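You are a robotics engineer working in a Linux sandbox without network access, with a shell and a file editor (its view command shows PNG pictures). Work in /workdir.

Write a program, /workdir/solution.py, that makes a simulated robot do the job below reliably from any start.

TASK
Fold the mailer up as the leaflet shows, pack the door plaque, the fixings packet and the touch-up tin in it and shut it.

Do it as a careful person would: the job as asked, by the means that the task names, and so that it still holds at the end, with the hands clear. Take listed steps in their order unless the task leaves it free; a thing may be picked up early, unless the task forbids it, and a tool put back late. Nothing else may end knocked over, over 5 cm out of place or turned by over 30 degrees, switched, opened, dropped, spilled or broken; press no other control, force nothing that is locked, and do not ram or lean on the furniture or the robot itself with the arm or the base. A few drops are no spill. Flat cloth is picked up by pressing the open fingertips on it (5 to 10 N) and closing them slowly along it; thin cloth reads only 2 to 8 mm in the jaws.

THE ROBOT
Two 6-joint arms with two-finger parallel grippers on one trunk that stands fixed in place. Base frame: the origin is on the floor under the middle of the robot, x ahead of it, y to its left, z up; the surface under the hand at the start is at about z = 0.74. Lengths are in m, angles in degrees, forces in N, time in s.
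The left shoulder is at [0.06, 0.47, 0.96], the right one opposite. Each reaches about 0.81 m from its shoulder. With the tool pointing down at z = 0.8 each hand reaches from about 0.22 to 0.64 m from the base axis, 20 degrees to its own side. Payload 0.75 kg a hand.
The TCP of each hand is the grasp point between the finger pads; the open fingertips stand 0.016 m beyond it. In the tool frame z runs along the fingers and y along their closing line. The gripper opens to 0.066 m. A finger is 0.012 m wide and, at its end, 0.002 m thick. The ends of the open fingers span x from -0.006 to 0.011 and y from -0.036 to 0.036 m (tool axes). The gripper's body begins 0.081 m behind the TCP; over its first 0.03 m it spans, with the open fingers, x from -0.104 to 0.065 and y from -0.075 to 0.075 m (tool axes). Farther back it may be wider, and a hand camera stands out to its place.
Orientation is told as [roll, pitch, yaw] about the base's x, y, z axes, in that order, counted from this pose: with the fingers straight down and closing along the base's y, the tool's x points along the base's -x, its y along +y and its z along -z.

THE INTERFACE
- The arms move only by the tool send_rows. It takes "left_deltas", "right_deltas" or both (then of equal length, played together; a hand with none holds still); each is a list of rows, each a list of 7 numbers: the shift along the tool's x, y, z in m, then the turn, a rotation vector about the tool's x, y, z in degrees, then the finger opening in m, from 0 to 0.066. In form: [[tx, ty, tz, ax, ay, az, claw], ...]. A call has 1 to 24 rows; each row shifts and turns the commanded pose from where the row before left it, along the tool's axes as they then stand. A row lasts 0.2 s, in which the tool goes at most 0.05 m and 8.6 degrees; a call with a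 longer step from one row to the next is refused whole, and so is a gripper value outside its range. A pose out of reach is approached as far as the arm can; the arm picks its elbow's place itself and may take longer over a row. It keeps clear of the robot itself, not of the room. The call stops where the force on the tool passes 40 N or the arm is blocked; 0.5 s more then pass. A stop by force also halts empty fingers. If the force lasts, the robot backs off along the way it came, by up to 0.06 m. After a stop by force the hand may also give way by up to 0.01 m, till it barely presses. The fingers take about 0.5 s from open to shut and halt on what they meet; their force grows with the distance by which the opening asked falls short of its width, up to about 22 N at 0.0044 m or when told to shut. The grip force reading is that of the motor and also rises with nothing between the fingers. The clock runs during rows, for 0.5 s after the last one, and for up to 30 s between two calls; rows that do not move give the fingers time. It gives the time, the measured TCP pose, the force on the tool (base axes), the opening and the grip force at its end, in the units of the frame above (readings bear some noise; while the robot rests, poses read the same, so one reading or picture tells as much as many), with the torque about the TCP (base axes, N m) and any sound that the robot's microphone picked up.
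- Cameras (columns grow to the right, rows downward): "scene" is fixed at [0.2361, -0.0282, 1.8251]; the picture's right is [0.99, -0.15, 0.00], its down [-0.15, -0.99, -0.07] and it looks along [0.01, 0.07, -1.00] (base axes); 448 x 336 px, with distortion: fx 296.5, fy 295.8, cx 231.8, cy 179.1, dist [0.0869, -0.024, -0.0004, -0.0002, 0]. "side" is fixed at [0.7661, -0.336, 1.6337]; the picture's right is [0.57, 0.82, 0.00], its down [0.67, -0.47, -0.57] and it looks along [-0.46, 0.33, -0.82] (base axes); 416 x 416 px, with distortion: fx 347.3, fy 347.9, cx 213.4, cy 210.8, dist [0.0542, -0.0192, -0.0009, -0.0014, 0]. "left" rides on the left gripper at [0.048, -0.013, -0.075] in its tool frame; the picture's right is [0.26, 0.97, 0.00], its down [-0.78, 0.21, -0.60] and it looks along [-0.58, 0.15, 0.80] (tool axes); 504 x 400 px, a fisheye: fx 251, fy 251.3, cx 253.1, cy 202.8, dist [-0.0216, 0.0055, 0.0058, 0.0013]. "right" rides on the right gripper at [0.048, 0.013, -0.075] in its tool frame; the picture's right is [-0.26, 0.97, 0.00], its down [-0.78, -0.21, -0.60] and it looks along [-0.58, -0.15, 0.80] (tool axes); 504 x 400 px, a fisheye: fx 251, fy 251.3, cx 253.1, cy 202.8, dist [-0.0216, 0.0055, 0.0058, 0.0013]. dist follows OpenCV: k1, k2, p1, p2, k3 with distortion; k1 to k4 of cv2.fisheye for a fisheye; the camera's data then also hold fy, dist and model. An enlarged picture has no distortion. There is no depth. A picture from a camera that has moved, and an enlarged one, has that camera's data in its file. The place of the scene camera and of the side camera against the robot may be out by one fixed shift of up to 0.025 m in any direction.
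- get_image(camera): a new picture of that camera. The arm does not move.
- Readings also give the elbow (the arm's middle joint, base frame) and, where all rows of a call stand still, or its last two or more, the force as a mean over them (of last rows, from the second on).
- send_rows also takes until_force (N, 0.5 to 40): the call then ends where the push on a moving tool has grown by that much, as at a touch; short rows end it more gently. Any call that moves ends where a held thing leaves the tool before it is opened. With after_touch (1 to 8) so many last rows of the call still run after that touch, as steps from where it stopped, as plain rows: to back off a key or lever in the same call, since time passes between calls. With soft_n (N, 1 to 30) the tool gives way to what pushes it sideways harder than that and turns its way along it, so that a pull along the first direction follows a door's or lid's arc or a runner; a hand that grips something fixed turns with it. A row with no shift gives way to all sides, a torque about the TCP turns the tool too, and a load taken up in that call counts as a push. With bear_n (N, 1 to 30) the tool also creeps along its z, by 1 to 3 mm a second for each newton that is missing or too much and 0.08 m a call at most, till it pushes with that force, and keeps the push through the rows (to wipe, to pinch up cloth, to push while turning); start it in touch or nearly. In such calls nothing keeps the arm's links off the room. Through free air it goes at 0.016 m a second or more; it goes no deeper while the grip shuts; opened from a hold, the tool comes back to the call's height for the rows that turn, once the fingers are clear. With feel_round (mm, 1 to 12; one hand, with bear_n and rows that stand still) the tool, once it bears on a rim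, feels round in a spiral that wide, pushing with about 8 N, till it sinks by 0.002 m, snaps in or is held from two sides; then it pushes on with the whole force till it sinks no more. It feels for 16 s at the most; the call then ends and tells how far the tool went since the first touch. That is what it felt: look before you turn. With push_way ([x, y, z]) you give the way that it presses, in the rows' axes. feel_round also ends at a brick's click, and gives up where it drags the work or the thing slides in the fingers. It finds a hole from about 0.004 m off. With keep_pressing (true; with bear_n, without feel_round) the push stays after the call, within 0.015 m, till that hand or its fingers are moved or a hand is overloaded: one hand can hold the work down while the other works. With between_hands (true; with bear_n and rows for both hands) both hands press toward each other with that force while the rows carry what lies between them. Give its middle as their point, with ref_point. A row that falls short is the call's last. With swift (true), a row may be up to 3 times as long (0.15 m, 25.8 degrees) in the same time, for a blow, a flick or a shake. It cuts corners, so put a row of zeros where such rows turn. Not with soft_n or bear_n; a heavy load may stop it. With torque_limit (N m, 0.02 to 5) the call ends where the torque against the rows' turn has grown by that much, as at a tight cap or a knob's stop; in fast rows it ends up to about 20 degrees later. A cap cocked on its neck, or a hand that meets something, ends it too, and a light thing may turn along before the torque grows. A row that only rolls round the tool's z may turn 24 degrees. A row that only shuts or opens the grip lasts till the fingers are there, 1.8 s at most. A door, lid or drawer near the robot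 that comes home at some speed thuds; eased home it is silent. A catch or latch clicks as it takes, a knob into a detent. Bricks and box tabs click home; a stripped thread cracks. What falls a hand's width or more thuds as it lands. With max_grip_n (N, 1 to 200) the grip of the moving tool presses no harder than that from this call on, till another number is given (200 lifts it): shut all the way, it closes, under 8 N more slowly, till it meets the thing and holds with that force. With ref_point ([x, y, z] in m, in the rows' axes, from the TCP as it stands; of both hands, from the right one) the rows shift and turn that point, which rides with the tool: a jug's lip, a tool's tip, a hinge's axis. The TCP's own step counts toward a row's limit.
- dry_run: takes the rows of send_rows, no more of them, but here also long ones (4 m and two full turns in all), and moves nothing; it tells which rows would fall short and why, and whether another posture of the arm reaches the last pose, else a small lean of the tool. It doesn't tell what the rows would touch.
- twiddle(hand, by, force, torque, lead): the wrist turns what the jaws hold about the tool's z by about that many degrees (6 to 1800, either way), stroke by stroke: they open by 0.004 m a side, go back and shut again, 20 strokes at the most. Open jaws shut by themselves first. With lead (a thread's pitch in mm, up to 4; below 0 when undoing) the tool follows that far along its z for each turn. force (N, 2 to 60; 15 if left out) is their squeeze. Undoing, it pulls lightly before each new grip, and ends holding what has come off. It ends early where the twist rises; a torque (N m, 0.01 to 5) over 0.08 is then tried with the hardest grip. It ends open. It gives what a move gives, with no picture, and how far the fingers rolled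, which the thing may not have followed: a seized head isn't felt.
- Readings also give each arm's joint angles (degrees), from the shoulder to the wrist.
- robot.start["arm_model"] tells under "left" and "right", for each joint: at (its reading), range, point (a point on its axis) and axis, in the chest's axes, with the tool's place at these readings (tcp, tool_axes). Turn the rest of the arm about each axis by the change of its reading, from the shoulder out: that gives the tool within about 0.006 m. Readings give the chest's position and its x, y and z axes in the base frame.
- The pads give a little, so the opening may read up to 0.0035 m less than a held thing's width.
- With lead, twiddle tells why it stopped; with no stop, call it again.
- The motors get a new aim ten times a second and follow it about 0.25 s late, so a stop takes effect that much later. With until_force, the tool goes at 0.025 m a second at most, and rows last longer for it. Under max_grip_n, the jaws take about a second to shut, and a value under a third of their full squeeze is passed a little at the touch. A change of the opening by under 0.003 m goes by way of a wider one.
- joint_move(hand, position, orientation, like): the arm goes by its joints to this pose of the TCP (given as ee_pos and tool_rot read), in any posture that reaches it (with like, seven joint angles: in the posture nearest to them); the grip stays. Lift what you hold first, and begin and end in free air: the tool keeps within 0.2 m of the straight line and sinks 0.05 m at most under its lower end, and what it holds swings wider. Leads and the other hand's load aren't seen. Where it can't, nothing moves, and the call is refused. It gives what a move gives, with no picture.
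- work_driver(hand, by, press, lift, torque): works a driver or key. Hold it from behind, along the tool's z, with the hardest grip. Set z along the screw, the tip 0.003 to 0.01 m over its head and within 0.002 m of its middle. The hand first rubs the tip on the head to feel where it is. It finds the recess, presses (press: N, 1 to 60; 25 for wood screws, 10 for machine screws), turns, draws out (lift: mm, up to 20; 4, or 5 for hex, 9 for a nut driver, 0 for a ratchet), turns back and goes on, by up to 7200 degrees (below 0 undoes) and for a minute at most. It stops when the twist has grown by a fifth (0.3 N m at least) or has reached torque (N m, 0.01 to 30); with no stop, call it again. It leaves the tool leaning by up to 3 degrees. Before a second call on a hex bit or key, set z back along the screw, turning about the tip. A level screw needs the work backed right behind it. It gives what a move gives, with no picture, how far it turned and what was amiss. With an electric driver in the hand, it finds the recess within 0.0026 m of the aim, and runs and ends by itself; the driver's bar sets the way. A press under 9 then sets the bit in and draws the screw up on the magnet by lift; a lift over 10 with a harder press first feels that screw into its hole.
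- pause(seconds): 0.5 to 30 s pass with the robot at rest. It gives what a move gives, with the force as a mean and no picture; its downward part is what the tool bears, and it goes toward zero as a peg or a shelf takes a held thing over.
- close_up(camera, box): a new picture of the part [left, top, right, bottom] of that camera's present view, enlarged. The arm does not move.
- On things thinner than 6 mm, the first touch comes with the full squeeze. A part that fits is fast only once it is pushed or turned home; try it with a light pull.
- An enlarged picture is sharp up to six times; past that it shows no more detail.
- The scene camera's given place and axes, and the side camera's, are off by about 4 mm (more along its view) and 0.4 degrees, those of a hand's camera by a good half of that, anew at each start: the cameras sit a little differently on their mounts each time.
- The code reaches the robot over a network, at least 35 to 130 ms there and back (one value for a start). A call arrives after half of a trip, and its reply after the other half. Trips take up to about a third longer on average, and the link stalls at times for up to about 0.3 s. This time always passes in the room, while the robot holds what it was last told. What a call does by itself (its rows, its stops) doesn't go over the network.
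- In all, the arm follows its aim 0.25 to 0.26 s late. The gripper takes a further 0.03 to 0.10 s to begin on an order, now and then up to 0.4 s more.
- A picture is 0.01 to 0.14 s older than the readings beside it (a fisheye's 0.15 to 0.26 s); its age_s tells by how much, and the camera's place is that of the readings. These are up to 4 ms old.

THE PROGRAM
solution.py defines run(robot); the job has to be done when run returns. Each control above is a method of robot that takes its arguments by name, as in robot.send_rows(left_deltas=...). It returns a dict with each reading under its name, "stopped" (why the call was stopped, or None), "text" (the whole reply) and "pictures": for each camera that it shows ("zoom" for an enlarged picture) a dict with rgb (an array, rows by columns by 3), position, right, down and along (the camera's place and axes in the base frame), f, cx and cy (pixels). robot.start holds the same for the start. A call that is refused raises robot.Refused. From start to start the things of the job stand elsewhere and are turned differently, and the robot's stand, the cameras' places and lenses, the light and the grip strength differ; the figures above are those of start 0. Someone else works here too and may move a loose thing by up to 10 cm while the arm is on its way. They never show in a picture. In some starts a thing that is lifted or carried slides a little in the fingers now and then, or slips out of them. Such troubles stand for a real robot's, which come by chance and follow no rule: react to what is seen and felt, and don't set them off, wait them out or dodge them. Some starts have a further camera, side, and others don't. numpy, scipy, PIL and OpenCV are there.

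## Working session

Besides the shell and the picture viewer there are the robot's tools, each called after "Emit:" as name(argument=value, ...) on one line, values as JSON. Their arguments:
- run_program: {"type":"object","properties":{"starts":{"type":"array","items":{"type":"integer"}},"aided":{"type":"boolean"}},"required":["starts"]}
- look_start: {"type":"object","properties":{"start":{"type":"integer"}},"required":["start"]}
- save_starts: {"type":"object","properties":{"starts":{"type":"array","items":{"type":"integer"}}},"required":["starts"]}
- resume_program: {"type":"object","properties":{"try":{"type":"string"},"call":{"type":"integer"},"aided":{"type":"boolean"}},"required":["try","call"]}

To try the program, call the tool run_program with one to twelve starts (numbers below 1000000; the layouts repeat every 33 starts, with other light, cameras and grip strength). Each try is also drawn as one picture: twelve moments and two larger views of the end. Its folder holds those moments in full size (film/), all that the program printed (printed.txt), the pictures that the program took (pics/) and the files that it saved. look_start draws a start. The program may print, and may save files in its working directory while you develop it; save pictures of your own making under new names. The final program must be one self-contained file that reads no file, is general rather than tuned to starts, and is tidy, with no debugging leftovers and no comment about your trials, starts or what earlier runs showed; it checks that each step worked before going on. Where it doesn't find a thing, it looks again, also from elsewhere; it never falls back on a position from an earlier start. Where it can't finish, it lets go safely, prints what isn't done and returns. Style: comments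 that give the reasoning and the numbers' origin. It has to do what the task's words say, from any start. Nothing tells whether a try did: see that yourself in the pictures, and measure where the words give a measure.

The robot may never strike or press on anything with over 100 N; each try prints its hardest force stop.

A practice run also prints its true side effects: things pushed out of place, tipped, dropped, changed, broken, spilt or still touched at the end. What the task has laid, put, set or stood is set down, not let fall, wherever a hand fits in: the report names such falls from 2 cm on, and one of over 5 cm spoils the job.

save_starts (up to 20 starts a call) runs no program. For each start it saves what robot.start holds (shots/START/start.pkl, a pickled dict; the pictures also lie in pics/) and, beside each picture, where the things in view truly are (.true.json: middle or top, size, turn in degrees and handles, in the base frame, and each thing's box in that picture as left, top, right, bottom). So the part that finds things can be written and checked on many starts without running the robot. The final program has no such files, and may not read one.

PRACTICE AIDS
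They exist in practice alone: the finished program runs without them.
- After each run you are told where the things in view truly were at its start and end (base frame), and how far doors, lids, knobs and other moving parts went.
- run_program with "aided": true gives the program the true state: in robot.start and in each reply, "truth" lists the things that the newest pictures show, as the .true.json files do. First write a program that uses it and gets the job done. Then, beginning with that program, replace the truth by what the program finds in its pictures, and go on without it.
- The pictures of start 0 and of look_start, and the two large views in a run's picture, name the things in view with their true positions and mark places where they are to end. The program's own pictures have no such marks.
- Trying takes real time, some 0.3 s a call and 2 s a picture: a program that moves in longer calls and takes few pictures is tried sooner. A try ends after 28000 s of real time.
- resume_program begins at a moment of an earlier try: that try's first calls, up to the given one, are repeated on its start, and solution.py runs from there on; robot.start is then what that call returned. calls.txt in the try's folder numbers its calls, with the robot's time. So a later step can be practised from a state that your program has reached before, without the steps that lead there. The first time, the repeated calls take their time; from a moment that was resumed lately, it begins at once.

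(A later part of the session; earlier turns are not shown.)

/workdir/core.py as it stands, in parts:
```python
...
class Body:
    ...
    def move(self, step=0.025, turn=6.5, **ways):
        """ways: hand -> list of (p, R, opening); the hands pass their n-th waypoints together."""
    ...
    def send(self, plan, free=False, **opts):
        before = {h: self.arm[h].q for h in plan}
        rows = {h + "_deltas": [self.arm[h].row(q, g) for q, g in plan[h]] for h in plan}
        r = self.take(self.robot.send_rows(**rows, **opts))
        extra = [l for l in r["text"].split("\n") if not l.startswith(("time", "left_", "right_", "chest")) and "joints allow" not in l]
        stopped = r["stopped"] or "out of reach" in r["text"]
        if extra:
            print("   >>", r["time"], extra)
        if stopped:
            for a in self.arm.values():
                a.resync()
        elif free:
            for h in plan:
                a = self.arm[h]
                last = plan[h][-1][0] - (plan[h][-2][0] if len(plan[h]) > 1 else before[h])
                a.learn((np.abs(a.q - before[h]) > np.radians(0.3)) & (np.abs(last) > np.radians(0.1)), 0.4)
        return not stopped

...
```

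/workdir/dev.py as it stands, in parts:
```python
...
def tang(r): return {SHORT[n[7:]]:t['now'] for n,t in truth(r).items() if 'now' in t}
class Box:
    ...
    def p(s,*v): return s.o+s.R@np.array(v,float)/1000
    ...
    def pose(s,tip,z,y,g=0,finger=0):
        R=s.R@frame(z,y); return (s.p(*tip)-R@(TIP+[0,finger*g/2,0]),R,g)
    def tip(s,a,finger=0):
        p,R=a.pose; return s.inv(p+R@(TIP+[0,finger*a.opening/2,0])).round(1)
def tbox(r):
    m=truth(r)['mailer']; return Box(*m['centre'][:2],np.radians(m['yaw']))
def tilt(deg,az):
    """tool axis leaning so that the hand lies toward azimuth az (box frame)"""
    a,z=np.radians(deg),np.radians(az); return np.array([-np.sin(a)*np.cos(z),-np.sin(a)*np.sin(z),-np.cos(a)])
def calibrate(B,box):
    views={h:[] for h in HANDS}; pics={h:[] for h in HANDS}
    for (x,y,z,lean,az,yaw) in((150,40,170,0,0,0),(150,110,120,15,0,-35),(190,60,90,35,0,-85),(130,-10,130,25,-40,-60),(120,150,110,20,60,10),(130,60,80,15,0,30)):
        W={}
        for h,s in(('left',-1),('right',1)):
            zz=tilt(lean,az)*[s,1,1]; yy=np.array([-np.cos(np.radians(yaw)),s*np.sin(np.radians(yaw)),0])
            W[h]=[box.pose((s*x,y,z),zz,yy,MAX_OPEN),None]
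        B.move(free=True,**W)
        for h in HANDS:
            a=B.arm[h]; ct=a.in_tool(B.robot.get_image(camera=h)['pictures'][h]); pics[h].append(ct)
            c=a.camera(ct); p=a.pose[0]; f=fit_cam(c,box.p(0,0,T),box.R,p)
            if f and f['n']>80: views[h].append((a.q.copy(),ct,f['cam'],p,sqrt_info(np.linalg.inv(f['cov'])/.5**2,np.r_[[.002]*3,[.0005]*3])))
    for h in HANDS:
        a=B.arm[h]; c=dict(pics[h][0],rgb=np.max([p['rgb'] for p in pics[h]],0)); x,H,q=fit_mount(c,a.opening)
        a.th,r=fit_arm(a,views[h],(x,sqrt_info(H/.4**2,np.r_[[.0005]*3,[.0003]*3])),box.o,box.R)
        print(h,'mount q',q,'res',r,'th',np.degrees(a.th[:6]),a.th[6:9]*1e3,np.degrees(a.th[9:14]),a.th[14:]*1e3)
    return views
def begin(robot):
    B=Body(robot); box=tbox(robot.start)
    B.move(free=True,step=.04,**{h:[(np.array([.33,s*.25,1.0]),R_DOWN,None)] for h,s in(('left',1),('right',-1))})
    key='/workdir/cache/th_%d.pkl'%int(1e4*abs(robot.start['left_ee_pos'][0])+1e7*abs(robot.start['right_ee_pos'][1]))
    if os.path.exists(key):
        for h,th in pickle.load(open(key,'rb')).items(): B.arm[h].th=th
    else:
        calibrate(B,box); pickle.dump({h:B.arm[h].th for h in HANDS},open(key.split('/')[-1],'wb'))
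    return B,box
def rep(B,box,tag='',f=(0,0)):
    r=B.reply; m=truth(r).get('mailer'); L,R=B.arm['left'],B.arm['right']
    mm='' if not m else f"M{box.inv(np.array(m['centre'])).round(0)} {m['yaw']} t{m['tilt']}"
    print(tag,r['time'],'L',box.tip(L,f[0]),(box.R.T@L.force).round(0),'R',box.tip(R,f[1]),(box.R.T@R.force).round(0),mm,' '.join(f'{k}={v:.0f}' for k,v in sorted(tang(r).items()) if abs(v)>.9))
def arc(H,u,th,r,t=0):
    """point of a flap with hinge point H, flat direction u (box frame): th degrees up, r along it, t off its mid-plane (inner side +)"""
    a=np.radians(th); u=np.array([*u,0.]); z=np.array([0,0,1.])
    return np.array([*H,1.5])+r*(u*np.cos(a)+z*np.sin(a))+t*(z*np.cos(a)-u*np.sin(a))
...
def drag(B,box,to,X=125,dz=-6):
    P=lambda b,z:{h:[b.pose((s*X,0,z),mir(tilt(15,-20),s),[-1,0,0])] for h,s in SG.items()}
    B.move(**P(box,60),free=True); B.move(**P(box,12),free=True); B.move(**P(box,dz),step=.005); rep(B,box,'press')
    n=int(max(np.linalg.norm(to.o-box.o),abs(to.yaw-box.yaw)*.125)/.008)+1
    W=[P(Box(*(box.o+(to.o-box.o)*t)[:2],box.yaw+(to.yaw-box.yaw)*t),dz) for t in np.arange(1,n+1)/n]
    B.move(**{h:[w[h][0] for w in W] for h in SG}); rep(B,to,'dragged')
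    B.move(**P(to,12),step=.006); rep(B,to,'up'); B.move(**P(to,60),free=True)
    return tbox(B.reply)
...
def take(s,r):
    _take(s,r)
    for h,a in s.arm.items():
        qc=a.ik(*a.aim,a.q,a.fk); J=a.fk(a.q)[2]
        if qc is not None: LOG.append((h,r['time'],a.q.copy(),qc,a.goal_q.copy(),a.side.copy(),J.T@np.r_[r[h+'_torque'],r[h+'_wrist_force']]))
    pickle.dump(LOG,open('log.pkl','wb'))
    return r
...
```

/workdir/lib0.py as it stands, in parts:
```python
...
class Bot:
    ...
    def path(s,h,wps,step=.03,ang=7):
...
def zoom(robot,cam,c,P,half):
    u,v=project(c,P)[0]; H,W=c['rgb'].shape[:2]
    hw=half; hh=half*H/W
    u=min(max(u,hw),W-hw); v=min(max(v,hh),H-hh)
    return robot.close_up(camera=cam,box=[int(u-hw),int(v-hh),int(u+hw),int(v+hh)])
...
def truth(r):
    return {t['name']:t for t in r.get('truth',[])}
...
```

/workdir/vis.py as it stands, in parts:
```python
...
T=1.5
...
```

Emit:
run_program(starts=[27], aided=true)

```text
start 27: the program ran to its end; ended at 66 s after 46 calls; force stops 3, the hardest at 40 N; side effects: mailer is still touched; picture: runs/023_start27/film.png
truly, at the start (base frame, m): mailer middle [0.324, -0.002, 0.741], turned -87.0 degrees; door plaque middle [0.3, 0.336, 0.748], turned 127.0 degrees; mailer inside top [0.328, -0.002, 0.743], turned -87.0 degrees; fixings packet middle [0.381, -0.291, 0.748], turned 132.0 degrees; touch-up tin middle [0.486, -0.314, 0.748], turned -162.0 degrees; mailer left back ear middle [0.403, 0.116, 0.741], turned to 0.0 degrees (shut 90.0, open 0.0); mailer left lid wing middle [0.49, 0.112, 0.741], turned to 0.0 degrees (shut 90.0, open 0.0); mailer left outer wall middle [0.317, 0.124, 0.741], turned to -0.0 degrees (shut 90.0, open 0.0);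 mailer left wall top middle [0.316, 0.16, 0.741], turned to 0.0 degrees (shut 90.0, open 0.0); mailer back wall middle [0.41, 0.002, 0.741], turned to -0.0 degrees (shut 90.0, open 0.0); mailer left inner wall middle [0.314, 0.195, 0.741], turned to 0.0 degrees (shut 90.0, open 0.0); mailer lid middle [0.495, 0.006, 0.741], turned to -0.0 degrees (shut 90.0, open 0.0); mailer left front ear middle [0.233, 0.107, 0.741], turned to -0.0 degrees (shut 90.0, open 0.0); mailer tuck flap middle [0.576, 0.011, 0.741], turned to -0.0 degrees (shut 90.0, open 0.0); mailer front wall middle [0.238, -0.006, 0.741], turned to 0.0 degrees (shut 90.0, open 0.0); mailer right back ear middle [0.414, -0.111, 0.741], turned to 0.0 degrees (shut 90.0, open 0.0)
truly, at the end (base frame, m): mailer middle [0.294, 0.0, 0.741], turned -94.0 degrees; door plaque middle [0.3, 0.336, 0.748], turned 127.0 degrees; mailer inside top [0.298, -0.001, 0.743], turned -94.0 degrees; fixings packet middle [0.381, -0.291, 0.748], turned 132.0 degrees; touch-up tin middle [0.486, -0.314, 0.748], turned -162.0 degrees; mailer back wall middle [0.38, -0.006, 0.742], turned to 0.0 degrees (shut 90.0, open 0.0); mailer front wall middle [0.208, 0.006, 0.742], turned to 0.1 degrees (shut 90.0, open 0.0); mailer left outer wall middle [0.303, 0.125, 0.741], turned to -0.0 degrees (shut 90.0, open 0.0); mailer left back ear middle [0.387, 0.107, 0.742], turned to 0.0 degrees (shut 90.0, open 0.0); mailer right outer wall middle [0.285, -0.126, 0.741], turned to -0.0 degrees (shut 90.0, open 0.0); mailer right back ear middle [0.371, -0.12, 0.742], turned to 0.0 degrees (shut 90.0, open 0.0); mailer left lid wing middle [0.472, 0.093, 0.742], turned to 0.0 degrees (shut 90.0, open 0.0); mailer left front ear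 middle [0.217, 0.119, 0.742], turned to 0.0 degrees (shut 90.0, open 0.0); mailer lid middle [0.465, -0.012, 0.742], turned to -0.0 degrees (shut 90.0, open 0.0); mailer right front ear middle [0.201, -0.108, 0.742], turned to 0.1 degrees (shut 90.0, open 0.0); mailer left wall top middle [0.305, 0.161, 0.742], turned to 0.5 degrees (shut 90.0, open 0.0)
truly, parts that move: mailer left back ear turns from 90 (shut) to 0 (open) degrees: 0 at the start, 0 to 0 on the way, 0 at the end; mailer left lid wing turns from 90 (shut) to 0 (open) degrees: 0 at the start, 0 to 0 on the way, 0 at the end; mailer left outer wall turns from 90 (shut) to 0 (open) degrees: -0 at the start, -0.1 to -0 on the way, -0 at the end; mailer left wall top turns from 90 (shut) to 0 (open) degrees: 0 at the start, 0 to 0.5 on the way, 0.5 at the end; mailer back wall turns from 90 (shut) to 0 (open) degrees: -0 at the start, -0 to 0.1 on the way, 0 at the end; mailer left inner wall turns from 90 (shut) to 0 (open) degrees: 0 at the start, 0 to 0 on the way, -0 at the end; mailer lid turns from 90 (shut) to 0 (open) degrees: -0 at the start, -0 to -0 on the way, -0 at the end; mailer left front ear turns from 90 (shut) to 0 (open) degrees: -0 at the start, -0 to -0 on the way, 0 at the end
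.] -89.0 t0 
   >> 37.9 ['stops so far: 3, the hardest at 40 N', 'stopped in row 4 (left hand): the force on the tool passed its limit at 40 N (the readings are from after the stop); the commanded pose is now the measured one']
in 37.9 L [-144.9  178.     1.5] [ 3.  5. -0.] R [-2.9  9.5  5.8] [ 0. -1.  1.] M[0. 0. 2.] -89.0 t0 
   >> 40.9 ['stops so far: 3, the hardest at 40 N']
0 [-127.5  175.3    1. ] [-12. -13.   9.] {}
   >> 41.9 ['stops so far: 3, the hardest at 40 N']
3 [-123.3  174.3    5.9] [ 1.  1. -9.] {}
   >> 42.9 ['stops so far: 3, the hardest at 40 N']
6 [-122.5  175.2   10.2] [ 5.  9. -9.] {}
   >> 43.9 ['stops so far: 3, the hardest at 40 N']
10 [-122.5  175.3   13.1] [ 4.  7. -9.] {}
   >> 45.1 ['stops so far: 3, the hardest at 40 N']
15 [-121.9  175.9   19.1] [ 8. 14. -9.] {}
   >> 46.5 ['stops so far: 3, the hardest at 40 N']
off 46.5 L [-137.4  174.5   20.3] [ 9. 15. -8.] R [-2.9  9.6  5.8] [1. 0. 0.] M[ 6. -2.  2.] -92.0 t0 
   >> 47.9 ['stops so far: 3, the hardest at 40 N']
   >> 51.1 ['stops so far: 3, the hardest at 40 N']
   >> 52.5 ['stops so far: 3, the hardest at 40 N']
down 52.5 L [-84.8 233.3   1.4] [-16. -25.  14.] R [-9.4 11.3  5.8] [ 1.  0. -0.] M[0. 0. 2.] -92.0 t0 
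   >> 54.3 ['stops so far: 3, the hardest at 40 N']
in 54.3 L [-71.6 233.9   1.6] [-19. -22.  11.] R [-9.4 11.3  5.8] [-0. -1.  0.] M[2. 0. 1.] -93.0 t0 
   >> 55.3 ['stops so far: 3, the hardest at 40 N']
0 [-66.2 228.8   2.2] [-2. -3. -8.] {}
   >> 56.3 ['stops so far: 3, the hardest at 40 N']
3 [-65.8 228.    2.7] [ 2.  4. -9.] {}
   >> 57.3 ['stops so far: 3, the hardest at 40 N']
6 [-65.1 227.9   4.9] [ 5.  8. -8.] {}
   >> 58.3 ['stops so far: 3, the hardest at 40 N']
10 [-64.1 228.1  10.1] [ 9. 14. -8.] {}
   >> 59.5 ['stops so far: 3, the hardest at 40 N']
15 [-63.2 228.6  16.5] [16. 27. -8.] {}
   >> 60.7 ['stops so far: 3, the hardest at 40 N']
10 60.7 L [-65.3 221.7  27.4] [ 6.  8. -8.] R [-9.4 11.2  5.8] [ 0. -1.  1.] M[ 3. -5.  1.] -94.0 t0 
   >> 61.9 ['stops so far: 3, the hardest at 40 N']
20 61.9 L [-63.7 215.   60.9] [15. 25. -5.] R [-9.4 11.2  5.8] [-0. -0.  0.] M[ 3. -5.  1.] -94.0 t0 
   >> 63.1 ['stops so far: 3, the hardest at 40 N']
30 63.1 L [-63.9 203.   87.8] [15. 24. -4.] R [-9.4 11.2  5.8] [-0.  0. -0.] M[ 3. -5.  1.] -94.0 t0 
   >> 64.6 ['stops so far: 3, the hardest at 40 N']
off 64.6 L [-80.  201.9  89.1] [15. 24. -3.] R [-9.4 11.2  5.8] [ 0. -0.  0.] M[ 3. -5.  1.] -94.0 t0 
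   >> 66.0 ['stops so far: 3, the hardest at 40 N']
```

```bash
cd /workdir; sed -i 's/("time", "left_", "right_", "chest"))/("time", "left_", "right_", "chest", "stops so far"))/' core.py; cat > solution.py <<'EOF'
import sys; sys.path.insert(0,'/workdir')
from dev import *
def run(robot):
    B,box=begin(robot); sd=robot.start['pictures']['side']; f=(1,0)
    box=drag(B,box,Box(.325,0.0,np.radians(-58)))
    H=lambda h:box.pose((0,10,h),tilt(15,-30),[0,1,0],.066)
    L=lambda p:box.pose(p,tilt(25,180),[-1,0,0],.04,1)
    B.move(right=[H(60),H(30)],left=[L((-145,180,60))],free=True); robot.get_image(camera='scene'); robot.get_image(camera='side')
    B.move(right=[H(10)],free=True); B.move(right=[H(-8)],step=.004)
    for X,Y,d,e in((139,80,6,0),(137.3,180,7,0),(77,236,7,0)):
        box=tbox(B.reply)
        B.move(left=[L((-X-6,Y,30)),L((-X-6,Y,8))],step=.01,free=True)
        B.move(left=[L((-X-5,Y,-2))],step=.004); rep(B,box,'down',f)
        B.move(left=[L((-X+d,Y-e,-1))],step=.004); rep(B,box,'in',f)
        for z in(2,5,10):
            B.move(left=[L((-X+d,Y-e,z))],step=.002); print(z,box.tip(B.arm['left'],1),(box.R.T@B.arm['left'].force).round(),{k:v for k,v in tang(B.reply).items() if k in('earBL','wingL','tuck','lid','back') and abs(v)>.1})
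        if Y>200:
            for t in(10,20,30):
                B.move(left=[L(arc((-X+d,54),(0,1),u,182-e)) for u in(t-5,t-2,t)]); rep(B,box,t,f)
        B.move(left=[L(np.array(box.tip(B.arm['left'],1))+[-15,0,0])],step=.005); rep(B,box,'off',f)
        B.move(left=[L(np.array(box.tip(B.arm['left'],1))+[0,0,30])],step=.01)
EOF
```

```text
(no output)
```

Emit:
run_program(starts=[27], aided=true)

```text
start 27: the program ran to its end; ended at 56 s after 39 calls; force stops 0; side effects: mailer is still touched; picture: runs/024_start27/film.png
truly, at the start (base frame, m): mailer middle [0.324, -0.002, 0.741], turned -87.0 degrees; door plaque middle [0.3, 0.336, 0.748], turned 127.0 degrees; mailer inside top [0.328, -0.002, 0.743], turned -87.0 degrees; fixings packet middle [0.381, -0.291, 0.748], turned 132.0 degrees; touch-up tin middle [0.486, -0.314, 0.748], turned -162.0 degrees; mailer left back ear middle [0.403, 0.116, 0.741], turned to 0.0 degrees (shut 90.0, open 0.0); mailer left lid wing middle [0.49, 0.112, 0.741], turned to 0.0 degrees (shut 90.0, open 0.0); mailer left outer wall middle [0.317, 0.124, 0.741], turned to -0.0 degrees (shut 90.0, open 0.0); mailer left wall top middle [0.316, 0.16, 0.741], turned to 0.0 degrees (shut 90.0, open 0.0); mailer back wall middle [0.41, 0.002, 0.741], turned to -0.0 degrees (shut 90.0, open 0.0); mailer left inner wall middle [0.314, 0.195, 0.741], turned to 0.0 degrees (shut 90.0, open 0.0); mailer lid middle [0.495, 0.006, 0.741], turned to -0.0 degrees (shut 90.0, open 0.0); mailer left front ear middle [0.233, 0.107, 0.741], turned to -0.0 degrees (shut 90.0, open 0.0); mailer tuck flap middle [0.576, 0.011, 0.741], turned to -0.0 degrees (shut 90.0, open 0.0); mailer front wall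 middle [0.238, -0.006, 0.741], turned to 0.0 degrees (shut 90.0, open 0.0); mailer right back ear middle [0.414, -0.111, 0.741], turned to 0.0 degrees (shut 90.0, open 0.0)
truly, at the end (base frame, m): mailer middle [0.346, 0.014, 0.741], turned -70.0 degrees; door plaque middle [0.3, 0.336, 0.748], turned 127.0 degrees; mailer inside top [0.349, 0.016, 0.743], turned -70.0 degrees; fixings packet middle [0.381, -0.291, 0.748], turned 132.0 degrees; touch-up tin middle [0.486, -0.314, 0.748], turned -162.0 degrees; mailer back wall middle [0.427, 0.044, 0.742], turned to 0.0 degrees (shut 90.0, open 0.0); mailer front wall middle [0.265, -0.015, 0.742], turned to 0.2 degrees (shut 90.0, open 0.0); mailer right outer wall middle [0.389, -0.104, 0.742], turned to 0.8 degrees (shut 90.0, open 0.0); mailer right back ear middle [0.465, -0.064, 0.742], turned to 0.2 degrees (shut 90.0, open 0.0); mailer left outer wall middle [0.303, 0.133, 0.742], turned to 0.0 degrees (shut 90.0, open 0.0); mailer right front ear middle [0.305, -0.122, 0.742], turned to 0.2 degrees (shut 90.0, open 0.0); mailer left back ear middle [0.387, 0.15, 0.742], turned to 0.3 degrees (shut 90.0, open 0.0); mailer left lid wing middle [0.471, 0.172, 0.742], turned to 0.9 degrees (shut 90.0, open 0.0); mailer left front ear middle [0.227, 0.092, 0.742], turned to 0.1 degrees (shut 90.0, open 0.0); mailer right wall top middle [0.401, -0.138, 0.742], turned to 0.3 degrees (shut 90.0, open 0.0); mailer lid middle [0.507, 0.073, 0.742], turned to -0.0 degrees (shut 90.0, open 0.0)
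truly, parts that move: mailer left back ear turns from 90 (shut) to 0 (open) degrees: 0 at the start, 0 to 6.5 on the way, 0.3 at the end; mailer left lid wing turns from 90 (shut) to 0 (open) degrees: 0 at the start, 0 to 3 on the way, 0.9 at the end; mailer left outer wall turns from 90 (shut) to 0 (open) degrees: -0 at the start, -0 to 0.1 on the way, 0 at the end; mailer left wall top turns from 90 (shut) to 0 (open) degrees: 0 at the start, 0 to 0.4 on the way, 0.4 at the end; mailer back wall turns from 90 (shut) to 0 (open) degrees: -0 at the start, -0 to 0.2 on the way, 0 at the end; mailer left inner wall turns from 90 (shut) to 0 (open) degrees: 0 at the start, 0 to 0 on the way, -0 at the end; mailer lid turns from 90 (shut) to 0 (open) degrees: -0 at the start, -0 to -0 on the way, -0 at the end; mailer left front ear turns from 90 (shut) to 0 (open) degrees: -0 at the start, -0 to 0.1 on the way, 0.1 at the end
press 6.2 L [-124.6   -0.6    3.1] [-15. -10.  26.] R [124.2   0.2   3.8] [10. -8. 27.] M[0. 0. 1.] -87.0 t0 
dragged 8.6 L [-118.7    2.3    3.8] [-12.   4.   7.] R [121.    2.3   4. ] [  1. -18.  16.] M[ 0. 14.  1.] -66.0 t0 
up 9.8 L [-123.1    0.7   13.8] [  6.  -0. -10.] R [126.1   1.3  12.8] [-2.  9. -8.] M[ 0. 14.  2.] -66.0 t0 
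down 22.0 L [-143.8   79.2    0.9] [-15.  -5.  16.] R [ 0.2 10.4  9.7] [ 7. -7. 24.] M[-1.  1.  1.] -66.0 t0 
in 23.2 L [-137.6   81.3    0.9] [-26.  -7.  18.] R [ 0.9 11.7  9.9] [ 7. -6. 23.] M[-0.  2.  1.] -67.0 t0 
2 [-137.9   81.7    1.2] [-8.  3. -4.] {'earBL': 0.3}
5 [-137.3   82.2    1.8] [-3.  5. -9.] {'earBL': 0.8}
10 [-136.9   82.8    7. ] [  2.   9. -12.] {'earBL': 6.4}
off 27.8 L [-150.4   83.2    8.3] [11.  6. -8.] R [ 0.8 12.2 10. ] [ 7. -7. 23.] M[0. 3. 1.] -67.0 t0 
down 33.8 L [-142.5  180.3    0.7] [-13. -10.  12.] R [ 0.1  9.1 10. ] [ 7. -5. 23.] M[0. 0. 1.] -67.0 t0 
in 35.2 L [-133.5  183.     0.6] [-16.  -8.   9.] R [ 0.3 10.  10. ] [ 6. -6. 22.] M[0. 1. 1.] -68.0 t0 
2 [-133.5  181.2    1. ] [-0.  4. -8.] {'earBL': 0.3}
5 [-132.6  181.9    4.2] [  2.   7. -10.] {'wingL': 3.0, 'earBL': 0.3}
10 [-128.6  178.9   10.5] [  3.   3. -10.] {'wingL': 0.9, 'earBL': 0.3}
off 39.6 L [-142.8  179.1   11.8] [11. 10. -8.] R [ 0.3 10.5 10.1] [ 5. -5. 21.] M[0. 1. 1.] -69.0 t0 
down 45.4 L [-81.6 236.7   0.8] [-8. -7.  9.] R [-1.   8.8 10.1] [ 5. -3. 21.] M[0. 0. 1.] -69.0 t0 
in 46.8 L [-74.  239.6   1. ] [-17. -12.  10.] R [-1.1  9.1 10.1] [ 5. -2. 20.] M[0. 0. 1.] -70.0 t0 
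2 [-74.  238.7   2.1] [-7. -3. -7.] {'wingL': 0.9, 'earBL': 0.3}
5 [-73.8 238.4   2.5] [ 2.  7. -9.] {'wingL': 0.9, 'back': 0.2, 'earBL': 0.3}
10 [-69.7 234.9   9.3] [ 2.  3. -9.] {'wingL': 0.9, 'earBL': 0.3}
10 51.2 L [-70.7 231.2  32.7] [15. 14. -8.] R [-1.2  9.3 10.2] [ 5. -4. 22.] M[0. 1. 1.] -70.0 t0 
20 52.4 L [-71.4 223.3  62.7] [14. 13. -7.] R [-1.2  9.3 10.2] [ 4. -2. 20.] M[0. 1. 1.] -70.0 t0 
30 53.6 L [-71.2 211.4  91.9] [15. 13. -5.] R [-1.2  9.3 10.2] [ 6. -2. 20.] M[0. 1. 1.] -70.0 t0 
off 55.0 L [-87.3 211.8  91.9] [15. 15. -4.] R [-1.3  9.5 10.2] [ 5. -2. 21.] M[0. 1. 1.] -70.0 t0
```

```bash
cd /workdir; cat > solution.py <<'EOF'
import sys; sys.path.insert(0,'/workdir')
from dev import *
def run(robot):
    B,box=begin(robot); sd=robot.start['pictures']['side']; f=(1,0)
    H=lambda h:box.pose((0,0,h),tilt(20,-20),[-1,0,0])
    L=lambda p,l=30:box.pose(p,tilt(l,180),[-1,0,0],.06,1)
    def st(tag):
        m=truth(B.reply).get('mailer',{}); a=tang(B.reply); print(tag,box.tip(B.arm['left'],1),[a.get(k) for k in('outerL','topL','innerL','outerR','back','lid')],m.get('centre'),m.get('tilt'),m.get('foot_top_z'))
    B.move(right=[H(60),H(30)],left=[L((-235,0,60)),L((-235,0,30))],free=True); robot.get_image(camera='scene'); robot.get_image(camera='side')
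    B.move(right=[H(10)],left=[L((-233,0,8))],free=True); B.move(right=[H(-8)],left=[L((-232,0,-1))],step=.004)
    B.move(left=[L((-220,0,0))],step=.004); st('in')
    A=lambda t,r:L(arc((-163,0),(-1,0),t,r))
    for t in(10,20,30,40,50):
        B.move(left=[A(u,57) for u in(t-7,t-4,t)]); st(t)
    B.move(left=[A(50,75)],step=.005); st('off')
    B.take(robot.pause(seconds=10)); st('wait')
    B.move(left=[L((-232,0,40),40),L((-232,0,14),40)],right=[H(20),H(80)]); st('low')
    B.move(left=[L((-205,0,14),40)],step=.005); st('under')
    for z in(20,30,40,50,60,70):
        B.move(left=[L((-205+(z-14)*.3,0,z),40)],step=.005); st(z)
    zoom(robot,'side',sd,box.p(-50,0,20),130)
    B.move(left=[L((-205,0,14),40)],step=.005); st('down')
    B.move(left=[L((-232,0,14),40)],step=.005); st('out')
EOF
```

```text
(no output)
```

Emit:
run_program(starts=[27], aided=true)

```text
start 27: the program ran to its end; ended at 43 s after 25 calls; force stops 0; side effects: none; picture: runs/025_start27/film.png
truly, at the start (base frame, m): mailer middle [0.324, -0.002, 0.741], turned -87.0 degrees; door plaque middle [0.3, 0.336, 0.748], turned 127.0 degrees; mailer inside top [0.328, -0.002, 0.743], turned -87.0 degrees; fixings packet middle [0.381, -0.291, 0.748], turned 132.0 degrees; touch-up tin middle [0.486, -0.314, 0.748], turned -162.0 degrees; mailer left back ear middle [0.403, 0.116, 0.741], turned to 0.0 degrees (shut 90.0, open 0.0); mailer left lid wing middle [0.49, 0.112, 0.741], turned to 0.0 degrees (shut 90.0, open 0.0); mailer left outer wall middle [0.317, 0.124, 0.741], turned to -0.0 degrees (shut 90.0, open 0.0); mailer left wall top middle [0.316, 0.16, 0.741], turned to 0.0 degrees (shut 90.0, open 0.0); mailer back wall middle [0.41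, 0.002, 0.741], turned to -0.0 degrees (shut 90.0, open 0.0); mailer left inner wall middle [0.314, 0.195, 0.741], turned to 0.0 degrees (shut 90.0, open 0.0); mailer lid middle [0.495, 0.006, 0.741], turned to -0.0 degrees (shut 90.0, open 0.0); mailer left front ear middle [0.233, 0.107, 0.741], turned to -0.0 degrees (shut 90.0, open 0.0); mailer tuck flap middle [0.576, 0.011, 0.741], turned to -0.0 degrees (shut 90.0, open 0.0); mailer front wall middle [0.238, -0.006, 0.741], turned to 0.0 degrees (shut 90.0, open 0.0); mailer right back ear middle [0.414, -0.111, 0.741], turned to 0.0 degrees (shut 90.0, open 0.0)
truly, at the end (base frame, m): mailer middle [0.331, -0.017, 0.742], turned -87.0 degrees; door plaque middle [0.3, 0.336, 0.748], turned 127.0 degrees; mailer inside top [0.335, -0.016, 0.743], turned -87.0 degrees; fixings packet middle [0.381, -0.291, 0.748], turned 132.0 degrees; touch-up tin middle [0.486, -0.314, 0.748], turned -162.0 degrees; mailer left inner wall middle [0.321, 0.177, 0.757], turned to 24.2 degrees (shut 90.0, open 0.0); mailer left wall top middle [0.322, 0.145, 0.743], turned to 1.3 degrees (shut 90.0, open 0.0); mailer left outer wall middle [0.324, 0.109, 0.742], turned to 0.8 degrees (shut 90.0, open 0.0); mailer front wall middle [0.245, -0.021, 0.742], turned to 0.2 degrees (shut 90.0, open 0.0); mailer back wall middle [0.418, -0.012, 0.742], turned to -0.0 degrees (shut 90.0, open 0.0); mailer left back ear middle [0.41, 0.102, 0.742], turned to 0.1 degrees (shut 90.0, open 0.0); mailer left front ear middle [0.24, 0.092, 0.742], turned to 0.1 degrees (shut 90.0, open 0.0); mailer right outer wall middle [0.338, -0.143, 0.742], turned to 0.6 degrees (shut 90.0, open 0.0); mailer right front ear middle [0.252, -0.135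, 0.742], turned to 0.4 degrees (shut 90.0, open 0.0); mailer right back ear middle [0.422, -0.126, 0.742], turned to 0.5 degrees (shut 90.0, open 0.0); mailer right wall top middle [0.34, -0.178, 0.742], turned to 1.0 degrees (shut 90.0, open 0.0)
truly, parts that move: mailer left back ear turns from 90 (shut) to 0 (open) degrees: 0 at the start, 0 to 0.1 on the way, 0.1 at the end; mailer left lid wing turns from 90 (shut) to 0 (open) degrees: 0 at the start, 0 to 0 on the way, 0 at the end; mailer left outer wall turns from 90 (shut) to 0 (open) degrees: -0 at the start, -0.1 to 3.7 on the way, 0.8 at the end; mailer left wall top turns from 90 (shut) to 0 (open) degrees: 0 at the start, 0 to 9.9 on the way, 1.3 at the end; mailer back wall turns from 90 (shut) to 0 (open) degrees: -0 at the start, -0 to -0 on the way, -0 at the end; mailer left inner wall turns from 90 (shut) to 0 (open) degrees: 0 at the start, -0.1 to 54.1 on the way, 24.2 at the end; mailer lid turns from 90 (shut) to 0 (open) degrees: -0 at the start, -0 to -0 on the way, 0 at the end; mailer left front ear turns from 90 (shut) to 0 (open) degrees: -0 at the start, -0 to 0.1 on the way, 0.1 at the end
in [-229.2    3.5    0.5] [0.1, -0.0, -0.1, 0.4, -0.0, None] [0.328, 0.001, 0.741] 0 [0.74, 0.743]
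10 [-229.1    2.7    6.2] [1.8, 0.5, 0.3, 0.4, 0.0, None] [0.328, 0.001, 0.741] 0 [0.74, 0.743]
20 [-227.3    2.6   17.6] [-0.0, 6.7, 8.0, 0.4, 0.0, None] [0.328, 0.001, 0.741] 0 [0.74, 0.743]
30 [-223.8    2.6   26.9] [-0.1, 9.9, 13.6, 0.4, 0.0, None] [0.328, 0.001, 0.741] 0 [0.74, 0.743]
40 [-215.6    3.4   39.7] [-0.1, 5.4, 32.8, 0.4, 0.0, None] [0.328, 0.0, 0.741] 0 [0.74, 0.743]
50 [-200.9    3.7   53.6] [-0.1, 2.9, 54.1, 0.4, 0.0, None] [0.328, 0.0, 0.741] 0 [0.74, 0.743]
off [-209.4    0.3   61. ] [0.0, 0.1, 23.2, 0.3, -0.0, None] [0.328, 0.001, 0.741] 0 [0.74, 0.743]
wait [-210.5   -0.9   61.4] [0.0, 0.1, 23.2, 0.3, 0.0, None] [0.329, 0.002, 0.741] 0 [0.74, 0.743]
low [-232.6   -0.8   15.4] [0.0, 0.1, 23.2, 0.1, -0.0, None] [0.327, 0.0, 0.742] 0 [0.74, 0.743]
under [-204.9   -0.1   15.6] [0.7, 0.5, 23.2, 0.0, -0.0, None] [0.329, -0.008, 0.742] 0 [0.74, 0.743]
20 [-202.1    0.6   20.7] [2.5, 1.0, 23.8, 0.0, -0.0, None] [0.33, -0.009, 0.742] 0 [0.74, 0.743]
30 [-199.4    1.4   30.5] [3.3, 1.4, 24.7, 0.8, -0.0, None] [0.33, -0.01, 0.744] 1 [0.741, 0.747]
40 [-196.4    0.6   41.4] [3.4, 1.4, 24.8, 1.5, -0.0, None] [0.33, -0.012, 0.748] 3 [0.742, 0.754]
50 [-192.4    0.8   52. ] [3.7, 1.7, 25.4, 2.1, -0.0, None] [0.33, -0.014, 0.752] 4 [0.743, 0.76]
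60 [-190.8    0.8   60.9] [3.7, 1.7, 25.4, 2.2, -0.0, None] [0.33, -0.016, 0.756] 5 [0.745, 0.767]
70 [-188.    -0.7   71.6] [3.7, 1.7, 25.4, 2.3, -0.0, 0.0] [0.33, -0.017, 0.762] 7 [0.748, 0.775]
down [-203.8    0.1   15.3] [0.8, 1.3, 24.2, 0.6, -0.0, None] [0.331, -0.017, 0.742] 0 [0.74, 0.743]
out [-230.1    0.6   16.3] [0.8, 1.3, 24.2, 0.6, -0.0, None] [0.331, -0.017, 0.742] 0 [0.74, 0.743]
```

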